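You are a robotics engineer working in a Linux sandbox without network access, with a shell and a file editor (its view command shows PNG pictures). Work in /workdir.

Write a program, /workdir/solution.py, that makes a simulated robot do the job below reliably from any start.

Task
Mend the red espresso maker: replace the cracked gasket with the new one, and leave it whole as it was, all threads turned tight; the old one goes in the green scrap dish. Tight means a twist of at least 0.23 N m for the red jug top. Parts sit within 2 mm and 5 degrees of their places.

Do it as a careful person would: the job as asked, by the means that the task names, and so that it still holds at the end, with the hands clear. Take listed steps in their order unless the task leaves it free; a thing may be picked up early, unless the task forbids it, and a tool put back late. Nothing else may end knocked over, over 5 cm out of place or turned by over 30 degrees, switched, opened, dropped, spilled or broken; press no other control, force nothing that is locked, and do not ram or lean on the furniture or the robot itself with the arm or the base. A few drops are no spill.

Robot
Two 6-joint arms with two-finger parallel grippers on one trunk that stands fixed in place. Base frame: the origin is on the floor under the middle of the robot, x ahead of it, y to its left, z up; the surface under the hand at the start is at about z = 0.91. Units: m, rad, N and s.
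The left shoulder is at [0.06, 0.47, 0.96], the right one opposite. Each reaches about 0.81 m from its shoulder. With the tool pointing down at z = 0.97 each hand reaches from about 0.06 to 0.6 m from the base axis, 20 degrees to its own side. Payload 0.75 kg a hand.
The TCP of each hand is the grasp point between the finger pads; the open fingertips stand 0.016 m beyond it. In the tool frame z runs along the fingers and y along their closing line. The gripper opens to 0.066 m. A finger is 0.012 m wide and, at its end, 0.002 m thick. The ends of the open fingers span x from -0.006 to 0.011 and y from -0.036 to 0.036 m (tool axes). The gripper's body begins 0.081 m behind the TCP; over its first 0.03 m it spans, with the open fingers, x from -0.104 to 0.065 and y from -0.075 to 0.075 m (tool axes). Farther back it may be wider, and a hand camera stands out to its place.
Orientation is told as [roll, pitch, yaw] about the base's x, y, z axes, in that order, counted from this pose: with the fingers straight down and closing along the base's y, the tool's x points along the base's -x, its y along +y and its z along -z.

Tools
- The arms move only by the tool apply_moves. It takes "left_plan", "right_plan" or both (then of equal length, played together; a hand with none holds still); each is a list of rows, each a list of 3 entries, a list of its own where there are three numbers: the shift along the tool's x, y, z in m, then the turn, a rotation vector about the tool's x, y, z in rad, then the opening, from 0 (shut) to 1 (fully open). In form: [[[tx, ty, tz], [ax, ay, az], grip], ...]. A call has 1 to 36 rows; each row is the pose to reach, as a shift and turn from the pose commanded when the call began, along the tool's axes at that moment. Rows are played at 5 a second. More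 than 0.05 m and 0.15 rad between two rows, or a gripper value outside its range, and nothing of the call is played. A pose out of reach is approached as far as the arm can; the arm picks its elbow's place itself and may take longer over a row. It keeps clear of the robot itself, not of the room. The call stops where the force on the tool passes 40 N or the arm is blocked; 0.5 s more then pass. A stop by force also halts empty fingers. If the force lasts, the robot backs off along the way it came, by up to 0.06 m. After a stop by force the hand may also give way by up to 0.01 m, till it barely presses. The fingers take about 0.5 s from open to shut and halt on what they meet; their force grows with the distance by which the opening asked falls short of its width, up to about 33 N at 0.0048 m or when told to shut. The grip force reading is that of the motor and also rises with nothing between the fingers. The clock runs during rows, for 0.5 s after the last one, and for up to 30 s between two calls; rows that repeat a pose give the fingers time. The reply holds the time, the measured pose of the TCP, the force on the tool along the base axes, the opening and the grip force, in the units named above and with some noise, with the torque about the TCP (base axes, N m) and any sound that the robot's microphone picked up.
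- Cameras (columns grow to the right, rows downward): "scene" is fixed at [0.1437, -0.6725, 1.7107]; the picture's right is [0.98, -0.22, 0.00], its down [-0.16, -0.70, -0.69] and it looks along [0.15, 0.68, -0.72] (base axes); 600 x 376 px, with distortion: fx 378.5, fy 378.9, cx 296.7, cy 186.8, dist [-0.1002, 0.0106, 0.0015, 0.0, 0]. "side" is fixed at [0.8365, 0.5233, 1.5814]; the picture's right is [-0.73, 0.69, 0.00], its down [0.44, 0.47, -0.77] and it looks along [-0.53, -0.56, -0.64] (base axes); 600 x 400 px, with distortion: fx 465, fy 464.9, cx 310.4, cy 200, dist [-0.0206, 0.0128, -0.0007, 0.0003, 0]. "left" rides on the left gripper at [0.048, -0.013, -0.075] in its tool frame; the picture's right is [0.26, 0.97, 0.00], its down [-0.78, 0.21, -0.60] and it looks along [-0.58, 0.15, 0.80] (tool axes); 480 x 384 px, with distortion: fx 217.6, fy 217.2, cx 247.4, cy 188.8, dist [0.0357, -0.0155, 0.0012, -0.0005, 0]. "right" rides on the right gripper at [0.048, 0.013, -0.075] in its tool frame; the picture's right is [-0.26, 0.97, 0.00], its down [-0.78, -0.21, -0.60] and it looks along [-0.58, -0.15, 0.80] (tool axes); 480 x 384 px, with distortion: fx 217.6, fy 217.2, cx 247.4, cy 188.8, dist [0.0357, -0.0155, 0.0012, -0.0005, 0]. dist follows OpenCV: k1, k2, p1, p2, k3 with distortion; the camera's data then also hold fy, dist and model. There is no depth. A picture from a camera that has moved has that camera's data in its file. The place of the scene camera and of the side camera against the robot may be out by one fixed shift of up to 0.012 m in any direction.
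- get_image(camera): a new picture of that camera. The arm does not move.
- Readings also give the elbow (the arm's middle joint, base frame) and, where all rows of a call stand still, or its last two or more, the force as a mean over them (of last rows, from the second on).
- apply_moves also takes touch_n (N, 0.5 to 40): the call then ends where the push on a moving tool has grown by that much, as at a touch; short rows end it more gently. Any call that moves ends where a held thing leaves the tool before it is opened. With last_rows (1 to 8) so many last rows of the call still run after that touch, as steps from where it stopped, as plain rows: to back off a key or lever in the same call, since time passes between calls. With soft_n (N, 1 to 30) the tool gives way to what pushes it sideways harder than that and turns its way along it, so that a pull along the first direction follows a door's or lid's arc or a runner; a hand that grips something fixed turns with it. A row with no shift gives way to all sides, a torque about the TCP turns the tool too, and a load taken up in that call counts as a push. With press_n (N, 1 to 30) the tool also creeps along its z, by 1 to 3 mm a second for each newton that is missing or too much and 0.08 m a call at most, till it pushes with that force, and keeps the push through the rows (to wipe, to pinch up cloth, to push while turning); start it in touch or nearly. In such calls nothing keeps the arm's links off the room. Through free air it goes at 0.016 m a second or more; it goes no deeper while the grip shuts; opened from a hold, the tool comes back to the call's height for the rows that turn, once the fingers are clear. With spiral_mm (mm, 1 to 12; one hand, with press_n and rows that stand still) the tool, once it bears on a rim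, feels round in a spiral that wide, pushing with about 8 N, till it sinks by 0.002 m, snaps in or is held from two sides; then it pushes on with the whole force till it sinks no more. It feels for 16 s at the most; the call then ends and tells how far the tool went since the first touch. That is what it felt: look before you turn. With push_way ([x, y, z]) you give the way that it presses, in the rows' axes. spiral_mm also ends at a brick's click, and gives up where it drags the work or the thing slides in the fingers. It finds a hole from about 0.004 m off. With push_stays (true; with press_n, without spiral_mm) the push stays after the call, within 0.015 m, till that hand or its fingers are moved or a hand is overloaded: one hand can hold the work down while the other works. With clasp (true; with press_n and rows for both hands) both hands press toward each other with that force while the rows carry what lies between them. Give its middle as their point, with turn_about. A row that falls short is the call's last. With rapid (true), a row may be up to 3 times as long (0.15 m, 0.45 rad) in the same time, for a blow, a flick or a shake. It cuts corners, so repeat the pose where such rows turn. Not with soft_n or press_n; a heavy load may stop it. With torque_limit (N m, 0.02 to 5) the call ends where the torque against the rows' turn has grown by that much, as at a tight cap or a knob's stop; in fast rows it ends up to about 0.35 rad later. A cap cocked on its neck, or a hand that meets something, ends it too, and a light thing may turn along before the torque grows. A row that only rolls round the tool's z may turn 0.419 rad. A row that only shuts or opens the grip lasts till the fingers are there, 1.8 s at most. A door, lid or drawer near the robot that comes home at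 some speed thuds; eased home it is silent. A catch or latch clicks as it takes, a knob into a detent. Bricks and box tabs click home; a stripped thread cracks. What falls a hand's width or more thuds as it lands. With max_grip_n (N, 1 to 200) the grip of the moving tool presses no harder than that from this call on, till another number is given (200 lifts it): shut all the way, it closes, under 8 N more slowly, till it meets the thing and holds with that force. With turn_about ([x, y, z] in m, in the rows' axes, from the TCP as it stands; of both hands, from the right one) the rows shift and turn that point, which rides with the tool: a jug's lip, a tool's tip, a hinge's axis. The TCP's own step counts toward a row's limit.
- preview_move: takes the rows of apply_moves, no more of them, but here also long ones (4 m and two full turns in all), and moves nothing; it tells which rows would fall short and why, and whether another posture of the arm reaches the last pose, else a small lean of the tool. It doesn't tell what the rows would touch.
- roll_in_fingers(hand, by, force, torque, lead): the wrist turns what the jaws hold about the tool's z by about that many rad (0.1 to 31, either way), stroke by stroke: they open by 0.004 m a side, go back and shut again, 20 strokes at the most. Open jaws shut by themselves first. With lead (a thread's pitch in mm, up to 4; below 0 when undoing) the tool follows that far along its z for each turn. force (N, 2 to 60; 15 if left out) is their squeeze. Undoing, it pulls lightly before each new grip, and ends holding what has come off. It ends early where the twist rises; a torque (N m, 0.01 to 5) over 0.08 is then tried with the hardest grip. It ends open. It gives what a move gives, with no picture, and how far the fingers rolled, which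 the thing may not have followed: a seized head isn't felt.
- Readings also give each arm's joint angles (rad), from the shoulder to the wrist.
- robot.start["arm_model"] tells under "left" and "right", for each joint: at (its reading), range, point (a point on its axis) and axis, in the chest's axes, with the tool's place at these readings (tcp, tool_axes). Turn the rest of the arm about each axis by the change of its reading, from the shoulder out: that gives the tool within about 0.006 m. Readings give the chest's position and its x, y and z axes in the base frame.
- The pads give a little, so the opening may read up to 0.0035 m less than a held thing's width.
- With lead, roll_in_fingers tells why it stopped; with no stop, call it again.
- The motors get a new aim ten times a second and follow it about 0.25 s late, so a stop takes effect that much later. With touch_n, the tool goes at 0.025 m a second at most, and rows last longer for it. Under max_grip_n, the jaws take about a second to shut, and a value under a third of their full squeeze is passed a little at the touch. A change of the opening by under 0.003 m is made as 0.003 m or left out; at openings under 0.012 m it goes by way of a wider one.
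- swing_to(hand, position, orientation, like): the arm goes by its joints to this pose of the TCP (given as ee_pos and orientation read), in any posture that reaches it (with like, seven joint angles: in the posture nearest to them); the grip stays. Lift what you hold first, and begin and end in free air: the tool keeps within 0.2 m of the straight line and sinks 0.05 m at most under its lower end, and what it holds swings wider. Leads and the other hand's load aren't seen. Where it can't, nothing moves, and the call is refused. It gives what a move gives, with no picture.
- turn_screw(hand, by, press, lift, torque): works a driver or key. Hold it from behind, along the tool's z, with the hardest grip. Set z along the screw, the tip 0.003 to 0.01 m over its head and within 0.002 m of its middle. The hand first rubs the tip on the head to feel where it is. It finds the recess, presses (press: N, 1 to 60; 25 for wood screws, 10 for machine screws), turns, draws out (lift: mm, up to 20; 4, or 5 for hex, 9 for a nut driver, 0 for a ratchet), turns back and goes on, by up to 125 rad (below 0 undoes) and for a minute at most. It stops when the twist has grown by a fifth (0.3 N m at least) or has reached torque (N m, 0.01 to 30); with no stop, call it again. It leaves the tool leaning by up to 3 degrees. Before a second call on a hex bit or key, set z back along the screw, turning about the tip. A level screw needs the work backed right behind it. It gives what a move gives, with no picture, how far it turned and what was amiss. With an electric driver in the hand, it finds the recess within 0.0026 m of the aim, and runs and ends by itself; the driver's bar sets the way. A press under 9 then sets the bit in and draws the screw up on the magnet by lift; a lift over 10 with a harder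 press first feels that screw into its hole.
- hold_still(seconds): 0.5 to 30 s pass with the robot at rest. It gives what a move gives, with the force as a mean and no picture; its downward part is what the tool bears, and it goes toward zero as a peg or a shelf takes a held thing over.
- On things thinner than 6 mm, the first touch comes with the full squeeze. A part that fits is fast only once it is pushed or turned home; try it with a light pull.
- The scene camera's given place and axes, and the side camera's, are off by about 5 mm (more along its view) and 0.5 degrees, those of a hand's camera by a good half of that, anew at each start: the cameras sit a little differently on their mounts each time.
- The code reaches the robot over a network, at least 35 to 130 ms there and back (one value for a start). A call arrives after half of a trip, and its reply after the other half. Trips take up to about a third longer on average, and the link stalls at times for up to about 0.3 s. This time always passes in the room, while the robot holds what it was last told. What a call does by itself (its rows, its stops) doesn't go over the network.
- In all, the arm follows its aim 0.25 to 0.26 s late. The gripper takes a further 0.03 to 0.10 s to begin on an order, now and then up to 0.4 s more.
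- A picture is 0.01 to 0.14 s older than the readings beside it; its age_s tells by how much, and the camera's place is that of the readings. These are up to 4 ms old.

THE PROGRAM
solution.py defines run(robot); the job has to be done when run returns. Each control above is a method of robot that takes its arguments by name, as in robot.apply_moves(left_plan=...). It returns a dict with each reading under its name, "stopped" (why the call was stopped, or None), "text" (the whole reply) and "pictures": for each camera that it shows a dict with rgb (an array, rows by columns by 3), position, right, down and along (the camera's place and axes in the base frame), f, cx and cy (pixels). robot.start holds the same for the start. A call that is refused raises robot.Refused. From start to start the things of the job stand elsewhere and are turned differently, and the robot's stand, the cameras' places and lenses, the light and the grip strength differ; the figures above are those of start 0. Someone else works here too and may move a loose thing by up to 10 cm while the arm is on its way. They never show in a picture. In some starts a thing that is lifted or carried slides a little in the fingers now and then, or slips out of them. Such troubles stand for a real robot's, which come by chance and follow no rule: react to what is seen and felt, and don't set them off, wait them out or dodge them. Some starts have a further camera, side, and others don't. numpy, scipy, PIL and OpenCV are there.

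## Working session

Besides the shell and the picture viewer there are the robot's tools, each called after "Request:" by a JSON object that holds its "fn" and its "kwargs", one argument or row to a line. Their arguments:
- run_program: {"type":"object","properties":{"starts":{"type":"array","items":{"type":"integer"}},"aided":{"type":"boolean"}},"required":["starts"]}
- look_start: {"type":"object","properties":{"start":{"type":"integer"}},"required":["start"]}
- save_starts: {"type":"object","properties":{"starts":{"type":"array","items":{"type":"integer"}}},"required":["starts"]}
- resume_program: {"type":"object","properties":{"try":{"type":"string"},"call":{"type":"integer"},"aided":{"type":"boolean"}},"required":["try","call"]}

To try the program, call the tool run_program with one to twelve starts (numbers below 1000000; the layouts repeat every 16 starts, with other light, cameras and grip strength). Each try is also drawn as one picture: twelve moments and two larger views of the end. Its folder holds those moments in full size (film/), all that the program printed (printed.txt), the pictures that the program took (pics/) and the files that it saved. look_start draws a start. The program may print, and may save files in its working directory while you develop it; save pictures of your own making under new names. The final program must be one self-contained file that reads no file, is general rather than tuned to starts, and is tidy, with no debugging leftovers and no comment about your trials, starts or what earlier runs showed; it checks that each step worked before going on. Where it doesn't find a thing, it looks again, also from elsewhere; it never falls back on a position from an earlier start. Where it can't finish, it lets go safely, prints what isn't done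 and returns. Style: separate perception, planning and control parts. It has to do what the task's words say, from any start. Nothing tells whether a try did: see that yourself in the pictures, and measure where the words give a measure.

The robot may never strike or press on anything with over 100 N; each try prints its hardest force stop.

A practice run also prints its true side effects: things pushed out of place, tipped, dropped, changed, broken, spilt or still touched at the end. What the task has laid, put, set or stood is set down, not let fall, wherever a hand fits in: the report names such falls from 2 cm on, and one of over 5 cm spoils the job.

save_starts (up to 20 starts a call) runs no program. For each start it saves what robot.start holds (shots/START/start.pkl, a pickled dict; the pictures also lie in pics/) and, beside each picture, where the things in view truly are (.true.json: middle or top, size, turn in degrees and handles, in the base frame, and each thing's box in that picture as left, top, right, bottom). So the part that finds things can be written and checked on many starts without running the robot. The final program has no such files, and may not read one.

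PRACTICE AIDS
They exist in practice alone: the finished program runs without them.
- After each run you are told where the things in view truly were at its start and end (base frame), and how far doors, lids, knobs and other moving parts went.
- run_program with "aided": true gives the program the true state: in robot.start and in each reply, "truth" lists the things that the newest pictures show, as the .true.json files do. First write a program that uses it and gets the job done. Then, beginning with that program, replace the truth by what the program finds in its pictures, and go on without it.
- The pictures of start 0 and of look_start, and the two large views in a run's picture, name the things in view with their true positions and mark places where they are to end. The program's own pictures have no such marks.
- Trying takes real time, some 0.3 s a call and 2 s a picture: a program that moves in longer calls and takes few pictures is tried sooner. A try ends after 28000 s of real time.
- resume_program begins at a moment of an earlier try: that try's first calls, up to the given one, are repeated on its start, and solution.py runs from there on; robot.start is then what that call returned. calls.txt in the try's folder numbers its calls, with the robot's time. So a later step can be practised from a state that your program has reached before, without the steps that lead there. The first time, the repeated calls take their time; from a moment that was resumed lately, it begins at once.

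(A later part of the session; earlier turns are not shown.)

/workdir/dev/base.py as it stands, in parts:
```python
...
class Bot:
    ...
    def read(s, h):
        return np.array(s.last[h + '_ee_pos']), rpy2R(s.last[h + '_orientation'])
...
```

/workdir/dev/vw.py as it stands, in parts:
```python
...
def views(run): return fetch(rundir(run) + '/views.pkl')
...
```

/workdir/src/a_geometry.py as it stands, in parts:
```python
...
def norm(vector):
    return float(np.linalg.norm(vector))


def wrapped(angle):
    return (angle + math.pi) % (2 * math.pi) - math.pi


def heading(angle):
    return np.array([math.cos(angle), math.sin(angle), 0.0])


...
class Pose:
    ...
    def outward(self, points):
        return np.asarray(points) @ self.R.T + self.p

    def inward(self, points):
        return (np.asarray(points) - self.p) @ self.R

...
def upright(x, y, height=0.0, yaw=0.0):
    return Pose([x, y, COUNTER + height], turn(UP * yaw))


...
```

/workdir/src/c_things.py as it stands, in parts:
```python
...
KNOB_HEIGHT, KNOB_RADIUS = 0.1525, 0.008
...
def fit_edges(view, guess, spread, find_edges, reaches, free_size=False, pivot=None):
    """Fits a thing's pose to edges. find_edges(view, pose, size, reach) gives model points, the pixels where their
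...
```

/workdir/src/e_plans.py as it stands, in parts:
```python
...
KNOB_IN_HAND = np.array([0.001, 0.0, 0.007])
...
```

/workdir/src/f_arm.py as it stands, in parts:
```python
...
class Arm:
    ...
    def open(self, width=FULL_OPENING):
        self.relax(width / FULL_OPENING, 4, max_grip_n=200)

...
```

```bash
cd /workdir; cat src/b_counter.py; cut -c1-170 runs/049_start4/printed.txt | head -150
```

```text
# ----------------------------------------------------------------------------
# Perception: pictures, and where they were taken from
# ----------------------------------------------------------------------------

MAP_ORIGIN = np.array([0.22, -0.50])
MAP_SHAPE = (1140, 660)
MAP_STEP = 0.001
MAP_X, MAP_Y = np.meshgrid((MAP_ORIGIN[0] + MAP_STEP * np.arange(MAP_SHAPE[1])).astype(np.float32),
                           (MAP_ORIGIN[1] + MAP_STEP * np.arange(MAP_SHAPE[0])).astype(np.float32))


class View:
    """A picture with its lens and the best known pose of its camera."""

    def __init__(self, camera, picture):
        self.camera = camera
        self.rgb = np.asarray(picture["rgb"])[..., :3]
        self.height, self.width = self.rgb.shape[:2]
        self.focal = (float(picture["f"]), float(picture.get("fy", picture["f"])))
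        self.centre = (float(picture["cx"]), float(picture["cy"]))
        self.distortion = [float(k) for k in picture.get("dist", [0] * 5)]
        self.told = Pose(picture["position"],
                         squared_up(np.array([picture["right"], picture["down"], picture["along"]]).T))
        self.pose = self.told
        self.located = False
        self.smooth = cv2.GaussianBlur(self.rgb.astype(np.float32), (0, 0), 0.6)
        self.light = self.smooth.mean(2)
        self.level, self.tint = self._counter_colour()
        self.colour = self.smooth / (self.level * np.exp(self.tint))

    def _counter_colour(self):
        """Brightness and colour cast, taken from the bare counter."""
        spots = np.stack([MAP_X[200:1050:4, 80:430:4], MAP_Y[200:1050:4, 80:430:4]], -1).reshape(-1, 2)
        spots = np.c_[spots, np.full(len(spots), COUNTER)]
        pixels = self.project(spots)[self.shows(spots)].astype(int)
        rgb = self.smooth[pixels[:, 1], pixels[:, 0]] if len(pixels) > 50 else self.smooth[::4, ::4].reshape(-1, 3)
        light = rgb.mean(1) + 1
        cast = np.log((rgb + 1) / light[:, None])
        bare = (light > 0.6 * np.percentile(light, 85)) & (np.abs(cast).max(1) < 0.3)
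        if bare.sum() < 20:
            bare[:] = True
        return float(np.median(light[bare])), np.median(cast[bare], 0).astype(np.float32)

    def pixels(self, local):
        depth = np.maximum(local[..., 2], 1e-4)
        x = np.clip(local[..., 0] / depth, -1.7, 1.7)
        y = np.clip(local[..., 1] / depth, -1.7, 1.7)
        k1, k2, p1, p2, k3 = self.distortion
        r2 = x * x + y * y
        gain = 1 + r2 * (k1 + r2 * (k2 + r2 * k3))
        u = x * gain + 2 * p1 * x * y + p2 * (r2 + 2 * x * x)
        v = y * gain + p1 * (r2 + 2 * y * y) + 2 * p2 * x * y
        return np.stack([u * self.focal[0] + self.centre[0], v * self.focal[1] + self.centre[1]], -1)

    def project(self, points):
        return self.pixels(self.pose.inward(points))

    def inside(self, pixels, margin=2):
        return ((pixels[..., 0] > margin) & (pixels[..., 0] < self.width - 1 - margin)
                & (pixels[..., 1] > margin) & (pixels[..., 1] < self.height - 1 - margin))

    def shows(self, points):
        local = self.pose.inward(points)
        return (np.hypot(local[..., 0], local[..., 1]) < 1.6 * local[..., 2]) & self.inside(self.pixels(local))

    def rays(self, pixels):
        pixels = np.asarray(pixels, float)
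        lens = np.array([[self.focal[0], 0, self.centre[0]], [0, self.focal[1], self.centre[1]], [0, 0, 1]])
        flat = cv2.undistortPoints(pixels.reshape(-1, 1, 2), lens, np.array(self.distortion)).reshape(pixels.shape)
        return np.concatenate([flat, np.ones(flat.shape[:-1] + (1,))], -1) @ self.pose.R.T

    def at_height(self, pixels, height):
        rays = self.rays(pixels)
        return self.pose.p + rays * ((COUNTER + height - self.pose.p[2]) / rays[..., 2:])

    def sample(self, image, points):
        pixels = self.project(points)
        return map_coordinates(image, [pixels[..., 1], pixels[..., 0]], order=1, mode="nearest")

    def bare_counter(self):
        """Mask of what has the counter's colour, its small speckles included."""
        colour = cv2.GaussianBlur(self.colour, (0, 0), 0.8) + 0.06
        light = colour.mean(2)
        tinted = np.abs(np.log(colour / light[..., None])).max(2) > 0.17
        dark = light < 0.5
        large = cv2.morphologyEx((tinted | dark).astype(np.uint8), cv2.MORPH_OPEN, disc(5))
        bright = cv2.morphologyEx((tinted & ~dark).astype(np.uint8), cv2.MORPH_OPEN, disc(1))
        return ((cv2.dilate(large, disc(3)) | cv2.dilate(bright, disc(2))) == 0).astype(np.uint8)

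    def speckles(self, blur=1.0):
        """The counter's pattern as seen from straight above: pattern, where it is valid, size of a pixel there."""
        p, R = self.pose.p.astype(np.float32), self.pose.R.astype(np.float32)
        x, y, drop = MAP_X - p[0], MAP_Y - p[1], np.float32(max(p[2] - COUNTER, 0.005))
        local = np.stack([x * R[0, k] + y * R[1, k] - drop * R[2, k] for k in range(3)], -1)
        pixels = self.pixels(local)
        u, v = np.ascontiguousarray(pixels[..., 0]), np.ascontiguousarray(pixels[..., 1])
        depth = np.maximum(local[..., 2], 1e-3)
        size = np.sqrt(depth ** 3 / drop) / self.focal[0] * ((x * x + y * y) / drop ** 2 + 1) ** 0.125
        valid = (self.inside(pixels) & (np.hypot(local[..., 0], local[..., 1]) < 1.6 * local[..., 2]) & (size < 0.006)
                 & (cv2.remap(self.bare_counter(), u, v, cv2.INTER_NEAREST) > 0)).astype(np.float32)
        grey = cv2.remap(np.log(self.light + 0.1 * self.level), u, v, cv2.INTER_CUBIC)
        ground = cv2.GaussianBlur(grey * valid, (0, 0), 6) / (cv2.GaussianBlur(valid, (0, 0), 6) + 1e-3)
        return cv2.GaussianBlur((grey - ground) * valid, (0, 0), blur) * valid, valid, size


def blobs(mask, least):
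    """The connected parts of a mask with so many pixels or more, the largest first."""
    count, labels, stats, _ = cv2.connectedComponentsWithStats(mask.astype(np.uint8))
    order = sorted(range(1, count), key=lambda k: -stats[k, cv2.CC_STAT_AREA])
    return [labels == k for k in order if stats[k, cv2.CC_STAT_AREA] >= least]


def match_speckles(known, seen, reach, half=16, stride=16, least=0.55):
    """Finds patches of one top view in another; gives their places on the counter in both."""
    side = 2 * half + 1
    usable = ((cv2.blur(seen[1], (side, side)) > 0.85) & (cv2.blur(known[1], (side, side)) > 0.6)
              & (cv2.blur(seen[0] ** 2, (side, side)) > 0.015 ** 2))
    padded, pairs = np.pad(known[0], reach), []
    for y, x in np.argwhere(usable[half:-half:stride, half:-half:stride]) * stride + half:
        score = cv2.matchTemplate(padded[y - half:y + half + 2 * reach + 1, x - half:x + half + 2 * reach + 1],
                                  seen[0][y - half:y + half + 1, x - half:x + half + 1], cv2.TM_CCOEFF_NORMED)
        _, best, _, (i, j) = cv2.minMaxLoc(score)
        if best > least and 0 < i < 2 * reach and 0 < j < 2 * reach:
            dx = 0.5 * (score[j, i + 1] - score[j, i - 1]) / (2 * best - score[j, i + 1] - score[j, i - 1] + 1e-9)
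            dy = 0.5 * (score[j + 1, i] - score[j - 1, i]) / (2 * best - score[j + 1, i] - score[j - 1, i] + 1e-9)
            pairs.append((x + i - reach + dx, y + j - reach + dy, x, y))
    pairs = np.array(pairs).reshape(-1, 4)
    return MAP_ORIGIN + MAP_STEP * pairs[:, :2], MAP_ORIGIN + MAP_STEP * pairs[:, 2:]


def consistent(first, second, tolerance):
    """Keeps the matches that fit one plane."""
    if len(first) >= 10:
        found, keep = cv2.findHomography(second * 1000, first * 1000, cv2.RANSAC, tolerance * 1000, maxIters=3000)
        if found is not None and keep.sum() >= 10:
            return first[keep.ravel() > 0], second[keep.ravel() > 0]
    return first[:0], second[:0]


def on_counter(places):
    return np.c_[places, np.full(len(places), COUNTER)]


def counter_hits(pose, local_rays):
    rays = local_rays @ pose.R.T
    return pose.p[:2] + rays[:, :2] * ((COUNTER - pose.p[2]) / rays[:, 2:])


class CounterMap:
    """A picture of the counter's speckles, made in this run, against which each camera is located."""

    # Stages of a search: reach and half the patch's side in map steps, tolerance in m, blur.
    WIDEST = ((110, 26, 0.005, 2.0), (20, 20, 0.003, 1.4), (4, 16, 0.0012, 1.0))
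    WIDE = ((45, 22, 0.004, 1.5), (10, 18, 0.002, 1.2), (4, 16, 0.0012, 1.0))
    NARROW = ((12, 16, 0.002, 1.0), (4, 14, 0.001, 0.8))

    def __init__(self):
        self.views = []
        self._clear()

    def _clear(self):
        self.total = np.zeros(MAP_SHAPE, np.float32)
        self.weight = np.zeros(MAP_SHAPE, np.float32)

    def _paint(self, view):
        pattern, valid, size = view.speckles(0.7)
        weight = cv2.erode(valid, disc(2)) / (np.maximum(size, 0.0009) * 1000) ** 4
        self.total += pattern * weight
        self.weight += weight
        self.picture = (self.total / (self.weight + 1e-9), (self.weight > 0).astype(np.float32))

    def _repaint(self):
        self._clear()
        for view in self.views:
            self._paint(view)

    def add(self, view):
        view.located = True
        self.views.append(view)
        self._paint(view)

    def locate(self, view, wide=False):
        """Corrects the view's pose; tells whether that worked."""
        guess = view.pose
        for stages in ([self.WIDEST, self.WIDE] if wide else [self.NARROW, self.WIDE]):
            for reach, half, tolerance, blur in stages:
                known, seen = match_speckles(self.picture, view.speckles(blur), reach, half, half - 2)
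                tried = len(known)
                known, seen = consistent(known, seen, tolerance)
                if not len(known):
                    break
                rays = view.pose.inward(on_counter(seen))
                fit = least_squares(
                    lambda step: np.r_[(counter_hits(guess.nudged(step), rays) - known).ravel() / (0.4 * tolerance),
                                       step / np.repeat([0.015, 0.06], 3)],
                    guess.step_to(view.pose), loss="soft_l1", x_scale=np.repeat([0.01, 0.03], 3))
                view.pose = guess.nudged(fit.x)
            if len(known) >= max(25, 0.45 * tried) and norm(view.pose.p - guess.p) < (0.08 if wide else 0.03):
                view.located = True
                return True
            view.pose = guess
        return False

    def adjust(self):
        """Adjusts the poses of all the map's views together, which also levels the map."""
        views = self.views
        tops = [view.speckles() for view in views]
        links = []
        for i in range(len(views)):
            for j in range(i):
                first, second = consistent(*match_speckles(tops[i], tops[j], 5, 16, 24, 0.6), 0.0012)
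                if len(first):
                    column, row = ((second - MAP_ORIGIN) / MAP_STEP).round().astype(int).T
                    spread = 0.0001 + 0.15 * np.hypot(tops[i][2][row, column], tops[j][2][row, column])
                    links.append((i, j, views[i].pose.inward(on_counter(first)),
                                  views[j].pose.inward(on_counter(second)), spread[:, None]))
        trust = np.array([np.repeat([0.012, 0.06] if view.camera in HANDS else [0.008, 0.01], 3) for view in views])

        def misfit(steps):
            steps = steps.reshape(-1, 6)
            poses = [view.told.nudged(step) for view, step in zip(views, steps)]
            parts = [(steps / trust).ravel()]
            for i, j, first, second, spread in links:
                size = ((poses[i].p[2] + poses[j].p[2] - 2 * COUNTER)
                        / (views[i].pose.p[2] + views[j].pose.p[2] - 2 * COUNTER))
                parts.append(((counter_hits(poses[i], first) - counter_hits(poses[j], second)) / spread / size).ravel())
            return np.concatenate(parts)

        fit = least_squares(misfit, np.concatenate([view.told.step_to(view.pose) for view in views]),
                            loss="soft_l1", x_scale=np.tile(np.repeat([0.01, 0.03], 3), len(views)), max_nfev=12)
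        for view, step in zip(views, fit.x.reshape(-1, 6)):
            view.pose = view.told.nudged(step)
        self._repaint()

    def rescale(self, centre, factor):
        for view in self.views:
            view.pose = Pose(centre + factor * (view.pose.p - centre), view.pose.R)
        self._repaint()

    def bare(self):
        """Mask of the map where nothing stands: views from different places show the same speckles there, or it is a
        small patch amid those which some view shows speckled."""
        tops, best = [view.speckles(1.5)[:2] for view in self.views], np.zeros(MAP_SHAPE, np.float32)
        for i, (first, first_valid) in enumerate(tops):
            for second, second_valid in tops[:i]:
                both = first_valid * second_valid
                share, product, one, two = (cv2.blur(image * both, (21, 21))
                                            for image in (both, first * second, first ** 2, second ** 2))
                likeness = product / np.sqrt((one.clip(0) + 1e-5) * (two.clip(0) + 1e-5))
                best = np.maximum(best, likeness * both * (share > 0.6))
        bare = cv2.morphologyEx((best > 0.75).astype(np.uint8), cv2.MORPH_OPEN, disc(4))
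        bare = cv2.morphologyEx(bare, cv2.MORPH_CLOSE, disc(10))
        speckled = np.any([valid * cv2.blur(pattern ** 2, (21, 21)) > 0.012 ** 2 for pattern, valid in tops], 0)
        for patch in blobs(bare == 0, 1):
            if patch.sum() * MAP_STEP ** 2 < 0.015 and speckled[patch].mean() > 0.85:
                bare[patch] = 1
        return bare


def strongest_fall(image, pixels, normals, reach, gap=1.0):
    """Along each normal, the place where the image falls most: offset, size of the fall, values before and after."""
    offsets = np.arange(-reach - gap, reach + gap + 0.01, 0.25)
    line = pixels[:, None] + offsets[None, :, None] * normals[:, None]
    values = map_coordinates(image, [line[..., 1], line[..., 0]], order=1, mode="nearest")
    span = int(round(8 * gap))
    fall = values[:, :-span] - values[:, span:]
    offsets = offsets[span // 2:-span // 2]
    best = (fall * (1 - 0.4 * (offsets / reach) ** 2)).argmax(1)
    rows = np.arange(len(pixels))
    peak = fall[rows, best]
    weight = np.maximum(fall - 0.6 * peak[:, None], 0) * (np.abs(offsets - offsets[best][:, None]) < 1.6)
    found = (weight * offsets).sum(1) / (weight.sum(1) + 1e-9)
    return found, peak, values[rows, best], values[rows, best + span]


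# Straight edges of a finger in tool axes, y counted outward from its tip's inner face: from, to, samples.
FINGER_EDGES = (((0.00937, 0.00045, 0.01717), (0.01621, 0.01637, -0.018), np.linspace(0.08, 1, 16)),
                ((-0.00052, 0.0, 0.01604), (0.00937, 0.00045, 0.01717), np.linspace(0.2, 0.8, 5)),
                ((-0.02361, 0.00634, -0.048), (-0.00052, 0.0, 0.01604), np.linspace(0, 0.93, 16)))


def fit_mount(nominal, views):
    """The hand camera's true pose in tool axes, from the fingers' outlines in its own pictures."""
    def outline(view):
        points, ways, sides = [], [], []
        for side in (-1, 1):
            for first, last, shares in FINGER_EDGES:
                first, last = ((np.array(end) + [0, view.opening / 2, 0]) * [1, side, 1] for end in (first, last))
                points += [first + share * (last - first) for share in shares]
                ways += [unit(last - first)] * len(shares)
                sides += [side] * len(shares)
        return np.array(points), np.array(ways), np.array(sides)[:, None]

    step = np.zeros(6)
    for reach in (25, 25, 12, 6, 4, 3):
        mount, marks = nominal.nudged(step), []
        for view in views:
            points, ways, sides = outline(view)
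            pixels = view.pixels(mount.inward(points))
            along = unit(view.pixels(mount.inward(points + 1e-4 * ways)) - pixels)
            normals = np.c_[along[:, 1], -along[:, 0]] * sides
            light = view.colour.max(2)
            offset = strongest_fall(-np.log(light + 0.15), pixels, normals, reach)[0]
            pixels = pixels + offset[:, None] * normals
            offset, _, inner, outer = strongest_fall(-light, pixels, normals, 1.5)
            good = view.inside(pixels, 3) & (outer < 1.5 * inner - 0.08)
            marks.append((view, points[good], (pixels + offset[:, None] * normals)[good], normals[good]))

        def misfit(step):
            mount = nominal.nudged(step)
            parts = [((view.pixels(mount.inward(points)) - pixels) * normals).sum(1) / 0.5
                     for view, points, pixels, normals in marks]
            return np.concatenate(parts + [step / np.repeat([0.003, 0.004], 3)])

        fit = least_squares(misfit, step, loss="cauchy", f_scale=max(1.5, reach / 4), x_scale=0.003)
        step = fit.x
    good = int((np.abs(fit.fun[:-6]) < 1.5).sum())
    return nominal.nudged(step) if good >= 30 * len(views) else None


0 MODE ('gasket',)
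0 == STEP 0 find pics 0 0s clock 0.0000
14 size 0.9897 0.9364
14 == STEP 1 off pics 7 47s clock 18.6000
14 setup left (357.6 214.4 h0.0 t0.0 y15) 48.0000
14 carry jug left True (357.6 214.4 h0.0 t0.0 y15)
30 jug height 0.0004
56    settle True 10 [ 0.2 -0.  -0.5] mm [-0.1 -0.2  0. ] deg
62 holder 0.0623
74 crank 0.1200 0.3682 0.0623 T [0.364, 0.221, 1.013] y-158.0 t0 [0.959, 1.067] T [0.353, 0.217, 0.939] y-164.0 t0 [0.91, 0.968]
75 crank 0.2400 0.2952 0.0623 T [0.363, 0.222, 1.013] y-150.0 t0 [0.96, 1.067] T [0.353, 0.216, 0.939] y-164.0 t0 [0.91, 0.968]
76 crank 0.3600 0.1682 0.0623 T [0.362, 0.223, 1.013] y-143.0 t0 [0.96, 1.067] T [0.353, 0.216, 0.939] y-164.0 t0 [0.91, 0.968]
77 crank 0.4800 0.2095 0.0623 T [0.361, 0.224, 1.013] y-136.0 t0 [0.96, 1.067] T [0.353, 0.216, 0.939] y-164.0 t0 [0.91, 0.968]
78 crank 0.7800 0.0788 0.0623 T [0.359, 0.226, 1.013] y-118.0 t0 [0.96, 1.067] T [0.353, 0.216, 0.939] y-164.0 t0 [0.91, 0.968]
79 crank 1.0800 0.0599 0.0623 T [0.355, 0.227, 1.014] y-101.0 t0 [0.96, 1.067] T [0.353, 0.216, 0.939] y-164.0 t0 [0.91, 0.968]
80 crank 1.2500 0.0809 0.0623 T [0.353, 0.227, 1.014] y-91.0 t0 [0.96, 1.067] T [0.353, 0.216, 0.939] y-164.0 t0 [0.91, 0.968]
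99 twirl 4.3890 0.1282 0.0023
111 twirl 4.3890 0.1520 0.0005
114 band [-0.1  -0.09 -0.09 -0.1  -0.1  -0.09 -0.05  0.07  0.3   0.45  0.38  0.21  0.05 -0.03 -0.04 -0.03 -0.02 -0.01  0.01]
122 jug height -0.0004
126 == STEP 2 plate pics 26 433s clock 189.8000
126 carry plate left True (515.0 450.0 h3.1 t0.0 y60)
146 == STEP 3 jug pics 30 495s clock 218.7000
148 valve (353.8 216.8 h0.0 t0.0 y19) None
148 carry jug left True (353.8 216.8 h6.0 t0.0 y-161)
170 jug height 0.0007
174 == STEP 4 test pics 37 589s clock 261.0000
184 twirl -4.3459 0.0957 -0.0031
196 twirl -4.3459 0.1622 -0.0031
201 valve (353.9 215.6 h0.0 t0.0 y16) 46.5520
201 setup left (353.9 215.6 h0.0 t0.0 y16) 42.0000
223    settle True 12 [0.6 0.5 0.9] mm [ 0.4  0.6 -0.3] deg
230 holder 0.0631
262 FINE -1 46:04 42:05 39:09 35:06 34:10 30:03 28:06 26:01 23:06 22:09 19:13 17:11 15:23 12:25 9:26 7:26 4:35 1:32 -1:34 -1:35 -1:52 (-171.0, [0.959, 1.067], 1.013) 0.06
286 FINE 1 0:29 4:30 9:25 14:16 19:18 24:13 29:10 43:06 57:10 72:06 (-171.0, [0.96, 1.067], 1.014) 0.0619
292 == STEP 5 off pics 54 1061s clock 423.6000
305 twirl 4.4522 0.0704 0.0010
317 twirl 4.4522 0.2121 -0.0001
329 jug height -0.0006
333 == STEP 6 plate pics 62 1194s clock 485.2000
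333 carry plate left True (341.8 203.5 h64.4 t0.0 y21)
365 centre 0.0559
379    settle True 7 [0.3 0.1 0.1] mm [-0.3  0.7 -0.4] deg
380 centre 0.0559
383 == STEP 7 jug pics 70 1343s clock 561.2000
385 valve (339.2 204.7 h0.0 t0.0 y13) None
385 carry jug left True (339.2 204.7 h6.0 t0.0 y-167)
388 SETBACK the jug has moved
390 valve (339.2 204.7 h0.0 t0.0 y12) None
390 carry jug left True (339.2 204.7 h6.0 t0.0 y-168)
413    settle True 8 [-0.1 -0.5 -0.5] mm [-0.1  0.   0. ] deg
415 jug height 0.0007
419 == STEP 8 test pics 79 1454s clock 615.9000
430 twirl -4.3459 0.0538 -0.0030
443 twirl -4.3459 0.1008 -0.0028
448 valve (337.8 202.9 h0.0 t0.0 y8) 47.9085
448 setup left (337.8 202.9 h0.0 t0.0 y8) 36.0000
469 holder 0.0627
517 FINE -1 49:03 48:06 44:00 42:09 39:02 37:04 33:04 29:02 25:04 24:09 20:04 16:07 15:08 13:09 10:06 8:01 4:09 -1:04 -2:08 -4:03 -6:03 -10:04 -12:06 -16:08 -19:05 -21:03
536 FINE 1 -48:11 -44:07 -39:07 -35:10 -30:11 (-172.0, [0.959, 1.066], 1.013) 0.0623
544 == DONE pics 96 1964s
544 TIME 1964 cpu 60 {'swing_to': 250, 'get_image': 152, 'apply_moves': 1504}
```

```bash
cd /workdir; cat dev/lib.py; cat > dev/jt.py <<'E'
exec(open('/workdir/dev/vw.py').read())
for run in sys.argv[1:]:
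    try: vs = views(run)
    except Exception as e: print(run, e); continue
    for v in vs:
        t = [t for t in (v.truth or []) if 'red jug' in t['name']]
        if not t or not v.located: continue
        t = t[0]; yaw = math.radians(t['yaw'] + 180)
        c = np.array(t['centre'][:2]) - 0.0113 * heading(yaw)[:2]
        g = upright(*c, t['foot_top_z'][0] - 0.959, yaw)
        if norm(v.tool.inward(g.outward([0, 0, KNOB_HEIGHT])) - KNOB_IN_HAND) > 0.007: continue
        a, _, s0 = fit_edges(v, g, [0.003, 0.003, 0.003, 0, 0, 0], jug_edges, (15, 8, 4, 3))
        b, _, s1 = fit_edges(v, a, [0.003, 0.003, 0.003, 0.03, 0.03, 0], jug_edges, (4, 3, 3), pivot=a.outward([0, 0, 0.1]))
        R = upright(0, 0, 0, v.tool.yaw).R
        col = lambda P: P.outward([0, 0, 0.052])
        print(run, v.n, v.camera, 'open %.0f' % (v.opening * 1000), 'h %.1f' % (a.height * 1000), 'tooltilt %.2f' % math.acos(-v.tool.R[2, 2]), 'yaw %.0f' % math.degrees(wrapped(yaw - v.tool.yaw)), 'share %.2f %.2f' % (s0, s1), 'tilt mrad', (b.R[:, 2] @ R * 1000)[:2].round(1), 'collar', ((col(b) - col(a)) @ R * 1000).round(2))
E
python3 dev/jt.py 049_start4 049_start6 043_start5 042_start3 2>&1 | cut -c1-160
```

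```text
import glob
VERBOSE=0; RESUME=None; LAST=99
for f in sorted(glob.glob('/workdir/src/*.py')) + ['/workdir/dev/hook2.py']:
    exec(compile(open(f).read(), f, 'exec'))
049_start4 21 left open 33 h 0.8 tooltilt 0.00 yaw -73 share 1.00 1.00 tilt mrad [-8.7 20.6] collar [ 0.68 -1.52  0.17]
049_start4 26 left open 15 h 8.0 tooltilt 0.01 yaw -73 share 0.94 0.94 tilt mrad [ 0.8 -8.2] collar [-0.05  0.6   0.05]
049_start4 30 left open 15 h 0.5 tooltilt 0.01 yaw -73 share 0.92 0.92 tilt mrad [-2.  2.] collar [ 0.15 -0.15  0.  ]
049_start4 108 left open 33 h 5.4 tooltilt 0.00 yaw -34 share 0.99 0.99 tilt mrad [20.7 -5. ] collar [-1.63  0.29 -0.43]
049_start4 118 left open 15 h -1.0 tooltilt 0.00 yaw -47 share 1.00 1.00 tilt mrad [ 4.3 -4.6] collar [-0.34  0.34  0.02]
049_start4 122 left open 15 h -49.2 tooltilt 0.01 yaw -48 share 1.00 1.00 tilt mrad [  2.9 -14.6] collar [-0.21  1.1   0.18]
049_start4 154 left open 33 h -49.2 tooltilt 0.00 yaw 44 share 0.97 0.97 tilt mrad [11.2 10.3] collar [-0.91 -0.83 -0.33]
049_start4 181 left open 33 h 7.1 tooltilt 0.00 yaw -63 share 0.95 0.95 tilt mrad [ 9.2 -5.6] collar [-0.72  0.4  -0.14]
049_start4 193 left open 33 h 4.3 tooltilt 0.00 yaw 42 share 0.95 0.95 tilt mrad [14.7  6.8] collar [-1.19 -0.56 -0.28]
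049_start4 301 left open 33 h 2.5 tooltilt 0.01 yaw 72 share 0.97 0.97 tilt mrad [13.9 -2.9] collar [-1.1   0.16 -0.3 ]
049_start4 314 left open 33 h 5.2 tooltilt 0.00 yaw -34 share 0.94 0.94 tilt mrad [18.8 -8.3] collar [-1.5   0.57 -0.43]
049_start4 325 left open 15 h -3.9 tooltilt 0.00 yaw -47 share 1.00 1.00 tilt mrad [-5.2 -1.6] collar [0.41 0.12 0.09]
049_start4 329 left open 15 h -49.5 tooltilt 0.01 yaw -48 share 1.00 1.00 tilt mrad [-1.6  1.2] collar [ 0.12 -0.09 -0.01]
049_start4 402 left open 15 h 26.3 tooltilt 0.01 yaw 46 share 1.00 1.00 tilt mrad [ 2.6 14. ] collar [-0.23 -1.06 -0.17]
049_start4 405 left open 15 h 19.4 tooltilt 0.00 yaw 46 share 1.00 1.00 tilt mrad [-1.9  7.7] collar [ 0.14 -0.57 -0.07]
049_start4 415 left open 15 h 6.8 tooltilt 0.02 yaw 46 share 1.00 1.00 tilt mrad [5.3 2.2] collar [-0.41 -0.16 -0.05]
049_start4 427 left open 33 h 7.0 tooltilt 0.00 yaw -66 share 0.99 0.97 tilt mrad [12.4 -9.9] collar [-0.98  0.72 -0.19]
049_start4 439 left open 33 h 4.3 tooltilt 0.00 yaw 40 share 0.94 0.94 tilt mrad [13.2  6.5] collar [-1.07 -0.52 -0.28]
049_start6 21 left open 33 h 0.4 tooltilt 0.00 yaw -120 share 0.88 0.90 tilt mrad [-2.8 -5.5] collar [0.23 0.43 0.11]
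049_start6 25 left open 15 h 8.9 tooltilt 0.01 yaw -120 share 0.89 0.89 tilt mrad [-9.1  1.2] collar [ 0.72 -0.06  0.14]
049_start6 31 left open 15 h 0.3 tooltilt 0.01 yaw -120 share 0.89 0.89 tilt mrad [-3.2  4.4] collar [ 0.25 -0.32  0.03]
049_start6 88 left open 33 h 2.4 tooltilt 0.00 yaw 55 share 1.00 1.00 tilt mrad [22.  17.8] collar [-1.77 -1.42 -0.59]
049_start6 100 left open 33 h 4.9 tooltilt 0.00 yaw -48 share 0.97 0.97 tilt mrad [18.2 -0.3] collar [-1.46 -0.   -0.49]
049_start6 106 left open 15 h 25.6 tooltilt 0.01 yaw -61 share 0.88 0.87 tilt mrad [14.  15.3] collar [-1.15 -1.15 -0.32]
049_start6 127 left open 33 h 7.8 tooltilt 0.00 yaw -100 share 0.85 0.86 tilt mrad [-3.1 15.7] collar [ 0.24 -1.19 -0.01]
049_start6 139 left open 33 h 4.8 tooltilt 0.01 yaw -0 share 0.86 0.88 tilt mrad [25.5  4.4] collar [-1.96 -0.37 -0.46]
049_start6 153 left open 33 h 1.0 tooltilt 0.00 yaw -106 share 0.94 0.95 tilt mrad [-7.1 -1.6] collar [0.57 0.15 0.22]
049_start6 158 left open 15 h 6.9 tooltilt 0.01 yaw -106 share 0.88 0.88 tilt mrad [-9.5 -4.6] collar [0.77 0.4  0.26]
049_start6 162 left open 15 h 0.9 tooltilt 0.01 yaw -106 share 0.88 0.88 tilt mrad [-4.6 -2.6] collar [0.37 0.22 0.13]
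049_start6 254 left open 33 h 2.3 tooltilt 0.00 yaw 68 share 0.99 0.99 tilt mrad [19.1  1.3] collar [-1.53 -0.17 -0.52]
049_start6 266 left open 33 h 5.0 tooltilt 0.00 yaw -45 share 0.97 0.97 tilt mrad [25.  0.] collar [-2.02 -0.02 -0.69]
049_start6 272 left open 15 h 28.0 tooltilt 0.01 yaw -52 share 1.00 1.00 tilt mrad [ 5.3 16. ] collar [-0.47 -1.19 -0.2 ]
049_start6 284 left open 33 h 8.1 tooltilt 0.00 yaw -84 share 0.93 0.93 tilt mrad [-2. 18.] collar [ 0.13 -1.35 -0.01]
049_start6 296 left open 33 h 5.2 tooltilt 0.00 yaw 17 share 0.94 0.94 tilt mrad [22.  25.4] collar [-1.75 -1.94 -0.46]
043_start5 26 left open 15 h 6.3 tooltilt 0.29 yaw -44 share 0.82 0.80 tilt mrad [32.1 -1.6] collar [-2.32  0.12 -0.39]
043_start5 34 left open 15 h 1.0 tooltilt 0.32 yaw -45 share 0.75 0.75 tilt mrad [31.8 -2.8] collar [-2.35  0.23 -0.34]
043_start5 144 left open 15 h -2.4 tooltilt 0.01 yaw 80 share 1.00 1.00 tilt mrad [-11.5  -6.7] collar [0.92 0.55 0.32]
043_start5 148 left open 15 h -48.8 tooltilt 0.02 yaw 80 share 0.97 0.97 tilt mrad [1.3 1.1] collar [-0.11 -0.09 -0.02]
043_start5 328 left open 33 h -49.1 tooltilt 0.01 yaw 91 share 0.92 0.92 tilt mrad [-0.9 -7. ] collar [0.09 0.55 0.08]
043_start5 349 left open 33 h 7.3 tooltilt 0.00 yaw 62 share 0.96 0.96 tilt mrad [-19.7   2.6] collar [ 1.57 -0.2   0.63]
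043_start5 365 left open 33 h 4.4 tooltilt 0.00 yaw 161 share 0.84 0.85 tilt mrad [ -3.9 -15.5] collar [0.39 1.11 0.3 ]
043_start5 391 left open 15 h 0.7 tooltilt 0.01 yaw 30 share 0.97 0.98 tilt mrad [ 2.3 20.9] collar [-0.24 -1.59 -0.21]
043_start5 451 left open 33 h -0.6 tooltilt 0.30 yaw -45 share 0.84 0.88 tilt mrad [23.6 12.8] collar [-1.74 -0.94 -0.53]
043_start5 456 left open 15 h 5.5 tooltilt 0.28 yaw -45 share 0.70 0.70 tilt mrad [ 6.5 -1.1] collar [-0.53  0.09 -0.05]
043_start5 460 left open 15 h -0.1 tooltilt 0.30 yaw -45 share 0.67 0.70 tilt mrad [20.4 -9.2] collar [-1.49  0.67 -0.08]
043_start5 470 left open 33 h -0.3 tooltilt 0.30 yaw -45 share 0.78 0.83 tilt mrad [14.1 -3.4] collar [-1.06  0.26 -0.27]
042_start3 24 left open 15 h 5.9 tooltilt 0.14 yaw -76 share 0.89 0.91 tilt mrad [66.9  8.1] collar [-5.3  -0.63  0.81]
042_start3 30 left open 15 h 1.0 tooltilt 0.16 yaw -76 share 0.87 0.91 tilt mrad [18.2 18.4] collar [-1.47 -1.44 -0.35]
042_start3 106 left open 15 h 0.1 tooltilt 0.01 yaw 13 share 0.90 0.91 tilt mrad [37.7  3.2] collar [-2.99 -0.28  0.44]
042_start3 110 left open 15 h -48.8 tooltilt 0.02 yaw 13 share 0.91 0.93 tilt mrad [40.1 -8.7] collar [-3.17  0.62  0.53]
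042_start3 296 left open 15 h 27.9 tooltilt 0.01 yaw 16 share 0.86 0.88 tilt mrad [41.7  2.5] collar [-3.31 -0.23  0.46]
042_start3 300 left open 15 h 21.1 tooltilt 0.01 yaw 16 share 0.85 0.91 tilt mrad [36.4 -2.7] collar [-2.87  0.17  0.34]
042_start3 307 left open 15 h 6.9 tooltilt 0.02 yaw 16 share 0.88 0.91 tilt mrad [31.7 -1.7] collar [-2.5   0.09  0.27]
042_start3 386 left open 15 h 5.8 tooltilt 0.13 yaw -60 share 0.91 0.90 tilt mrad [17.4  4.2] collar [-1.37 -0.32  0.04]
042_start3 392 left open 15 h 1.0 tooltilt 0.16 yaw -60 share 0.96 0.90 tilt mrad [51.8 12.7] collar [-4.17 -1.02 -0.03]
```

```bash
cd /workdir; grep -h SETBACK runs/04[2-9]*/printed.txt runs/05*/printed.txt | sed 's/^[0-9]* //' | sort | uniq -c | sort -rn; grep -c "band" runs/04[2-9]*/printed.txt | grep -v ':0'; grep -B6 "does not come off" runs/04[2-9]*/printed.txt | cut -c1-200 | head -70
```

```text
     24 SETBACK not at top
     13 SETBACK the jug does not come to stand
      5 SETBACK the jug has moved
      3 SETBACK the jug is not where it was
      3 SETBACK the fingers did not close rightly on the new gasket
      3 SETBACK swing_to was refused: it found no way there; nothing moved
      2 SETBACK the plate is not where it was
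      2 SETBACK the jug does not come off
      1 SETBACK the right arm does not reach
      1 SETBACK the fingers did not close on the boiler's waist
runs/042_start2/printed.txt:1
runs/042_start3/printed.txt:1
runs/042_start4/printed.txt:1
runs/043_start1/printed.txt:1
runs/043_start10/printed.txt:1
runs/043_start11/printed.txt:1
runs/043_start12/printed.txt:1
runs/043_start13/printed.txt:1
runs/043_start14/printed.txt:2
runs/043_start2/printed.txt:1
runs/043_start5/printed.txt:2
runs/043_start6/printed.txt:1
runs/043_start7/printed.txt:1
runs/043_start8/printed.txt:1
runs/043_start9/printed.txt:2
runs/048_start1/printed.txt:1
runs/048_start2/printed.txt:1
runs/048_start3/printed.txt:1
runs/048_start4/printed.txt:1
runs/048_start6/printed.txt:1
runs/049_start3/printed.txt:1
runs/049_start4/printed.txt:1
runs/043_start5/printed.txt-72 crank 1.0800 0.1330 0.0622 T [0.286, 0.075, 1.014] y-51.0 t0 [0.96, 1.067] T [0.293, 0.066, 0.939] y-113.0 t0 [0.91, 0.968]
runs/043_start5/printed.txt-73 crank 1.2500 0.0935 0.0622 T [0.285, 0.074, 1.014] y-41.0 t0 [0.96, 1.067] T [0.293, 0.066, 0.939] y-113.0 t0 [0.91, 0.968]
runs/043_start5/printed.txt-91 twirl 4.3894 0.0805 0.0014
runs/043_start5/printed.txt-103 twirl 4.3894 0.0381 0.0008
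runs/043_start5/printed.txt-106 band [-0.02 -0.02 -0.02 -0.03 -0.03 -0.03 -0.03 -0.04 -0.04 -0.05 -0.1  -0.1  -0.09 -0.08 -0.05 -0.02 -0.01 -0.03 -0.04]
runs/043_start5/printed.txt-112 valve (290.3 68.8 h0.0 t0.0 y95) 175.9030
runs/043_start5/printed.txt:112 SETBACK the jug does not come off
--
runs/043_start9/printed.txt-68 crank 1.0800 0.0927 0.0617 T [0.357, 0.222, 1.014] y-61.0 t0 [0.96, 1.067] T [0.363, 0.212, 0.939] y-123.0 t0 [0.91, 0.968]
runs/043_start9/printed.txt-69 crank 1.2500 0.0071 0.0617 T [0.356, 0.22, 1.014] y-51.0 t0 [0.96, 1.067] T [0.363, 0.212, 0.939] y-123.0 t0 [0.91, 0.968]
runs/043_start9/printed.txt-85 twirl 4.3868 0.0832 0.0019
runs/043_start9/printed.txt-97 twirl 4.3868 0.0828 0.0025
runs/043_start9/printed.txt-100 band [-0.04 -0.04 -0.04 -0.04 -0.04 -0.04 -0.04 -0.04 -0.04 -0.04 -0.05 -0.07 -0.08 -0.06 -0.04 -0.02 -0.01  0.    0.02]
runs/043_start9/printed.txt-106 valve (359.8 212.7 h0.0 t0.0 y94) 175.7329
runs/043_start9/printed.txt:106 SETBACK the jug does not come off
```

```bash
cd /workdir; grep -h -B3 -A2 "come to stand" runs/04[2-9]*/printed.txt runs/05*/printed.txt | cut -c1-160 | head -70; grep -l "come to stand" runs/04[2-9]*/printed.txt runs/05*/printed.txt; grep -h "twirl\|band" runs/043_start{7,12}/printed.txt | cut -c1-200; grep -n "22 if\|12 if\|, 12)" runs/043_start5/solution.py runs/048_start1/solution.py | head
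```

```text
14 carry jug left True (380.0 135.0 h0.0 t0.0 y81)
29 jug height -0.0043
34 jug height 0.0004
36 SETBACK the jug does not come to stand
36 setup left (380.0 135.0 h0.0 t0.0 y81) 114.0000
36 carry jug left True (380.0 135.0 h0.0 t0.0 y81)
51 jug height -0.0043
57 jug height 0.0002
59 SETBACK the jug does not come to stand
59 setup left (380.0 135.0 h0.0 t0.0 y81) 114.0000
59 carry jug left True (380.0 135.0 h0.0 t0.0 y81)
72 jug height -0.0043
77 jug height 0.0002
79 SETBACK the jug does not come to stand
79 setup left (380.0 135.0 h0.0 t0.0 y81) 114.0000
79 carry jug left True (380.0 135.0 h0.0 t0.0 y81)
92 jug height -0.0043
97 jug height 0.0003
99 SETBACK the jug does not come to stand
99 setup left (380.0 135.0 h0.0 t0.0 y81) 114.0000
99 carry jug left True (380.0 135.0 h0.0 t0.0 y81)
114 jug height -0.0043
119 jug height 0.0002
121 SETBACK the jug does not come to stand
121 setup left (380.0 135.0 h0.0 t0.0 y81) 114.0000
121 carry jug left True (380.0 135.0 h0.0 t0.0 y81)
134 jug height -0.0044
139 jug height 0.0003
141 SETBACK the jug does not come to stand
141 == TROUBLE the jug does not come to stand
  File "solution.py", line 2027, in deliver
    self._lay(arm, target, support == "boiler")
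--
    self._stand(arm, target)
    ~~~~~~~~~~~^^^^^^^^^^^^^
  File "solution.py", line 2018, in _stand
    raise Setback("the jug does not come to stand")

141 TIME 448 cpu 30 {'swing_to': 30, 'get_image': 52, 'apply_moves': 335}
--
129 carry jug right True (391.7 -150.5 h0.1 t0.0 y-57)
147 jug height 0.0043
153 jug height 0.0004
155 SETBACK the jug does not come to stand
155 setup right (392.3 -152.3 h0.0 t0.0 y-63) -30.0000
155 carry jug right True (392.3 -152.3 h0.1 t0.0 y-57)
169 jug height 0.0048
175 jug height 0.0004
177 SETBACK the jug does not come to stand
177 setup right (391.6 -152.8 h0.0 t0.0 y-63) -30.0000
177 carry jug right True (391.6 -152.8 h0.1 t0.0 y-57)
191 jug height 0.0048
197 jug height 0.0009
199 SETBACK the jug does not come to stand
199 setup right (390.1 -155.6 h0.0 t0.0 y-63) -30.0000
199 carry jug right True (390.1 -155.6 h0.1 t0.0 y-57)
217 jug height 0.0048
223 jug height 0.0002
225 SETBACK the jug does not come to stand
225 setup right (388.8 -160.9 h0.0 t0.0 y-69) -36.0000
225 carry jug right True (388.8 -160.9 h0.1 t0.0 y-63)
243 jug height 0.0039
249 jug height 0.0002
251 SETBACK the jug does not come to stand
251 setup right (387.5 -161.6 h0.0 t0.0 y-69) -36.0000
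251 carry jug right True (387.5 -161.6 h0.1 t0.0 y-63)
266 jug height 0.0042
272 jug height 0.0001
274 SETBACK the jug does not come to stand
274 == TROUBLE the jug does not come to stand
runs/042_start1/printed.txt
runs/043_start12/printed.txt
runs/043_start14/printed.txt
89 twirl 4.3872 0.0472 0.0015
101 twirl 4.3872 0.0685 -0.0009
104 band [-0.07 -0.06 -0.06 -0.06 -0.06 -0.07 -0.06 -0.06 -0.08 -0.1  -0.12 -0.09 -0.07 -0.07 -0.06 -0.06 -0.05 -0.06 -0.08]
102 twirl 4.3894 0.0690 0.0024
116 twirl 4.3894 0.0739 -0.0016
119 band [-0.    0.    0.    0.    0.    0.    0.   -0.   -0.01 -0.01 -0.03 -0.04  0.03  0.03  0.04  0.06 -0.   -0.02 -0.01]
runs/043_start5/solution.py:2217:                step = (0.04 if torque > 0.25 else 0.1) if sense < 0 else (0.12 if angle < 0.4 else 0.3)
runs/043_start5/solution.py:2237:        arm.screw(angle, SEATS["jug"] * angle / THREAD, 12)
runs/048_start1/solution.py:2217:                step = (0.04 if torque > 0.25 else 0.1) if sense < 0 else (0.12 if angle < 0.4 else 0.3)
runs/048_start1/solution.py:2237:        arm.screw(angle, SEATS["jug"] * angle / THREAD, 22 if angle > 0 else 14)
```

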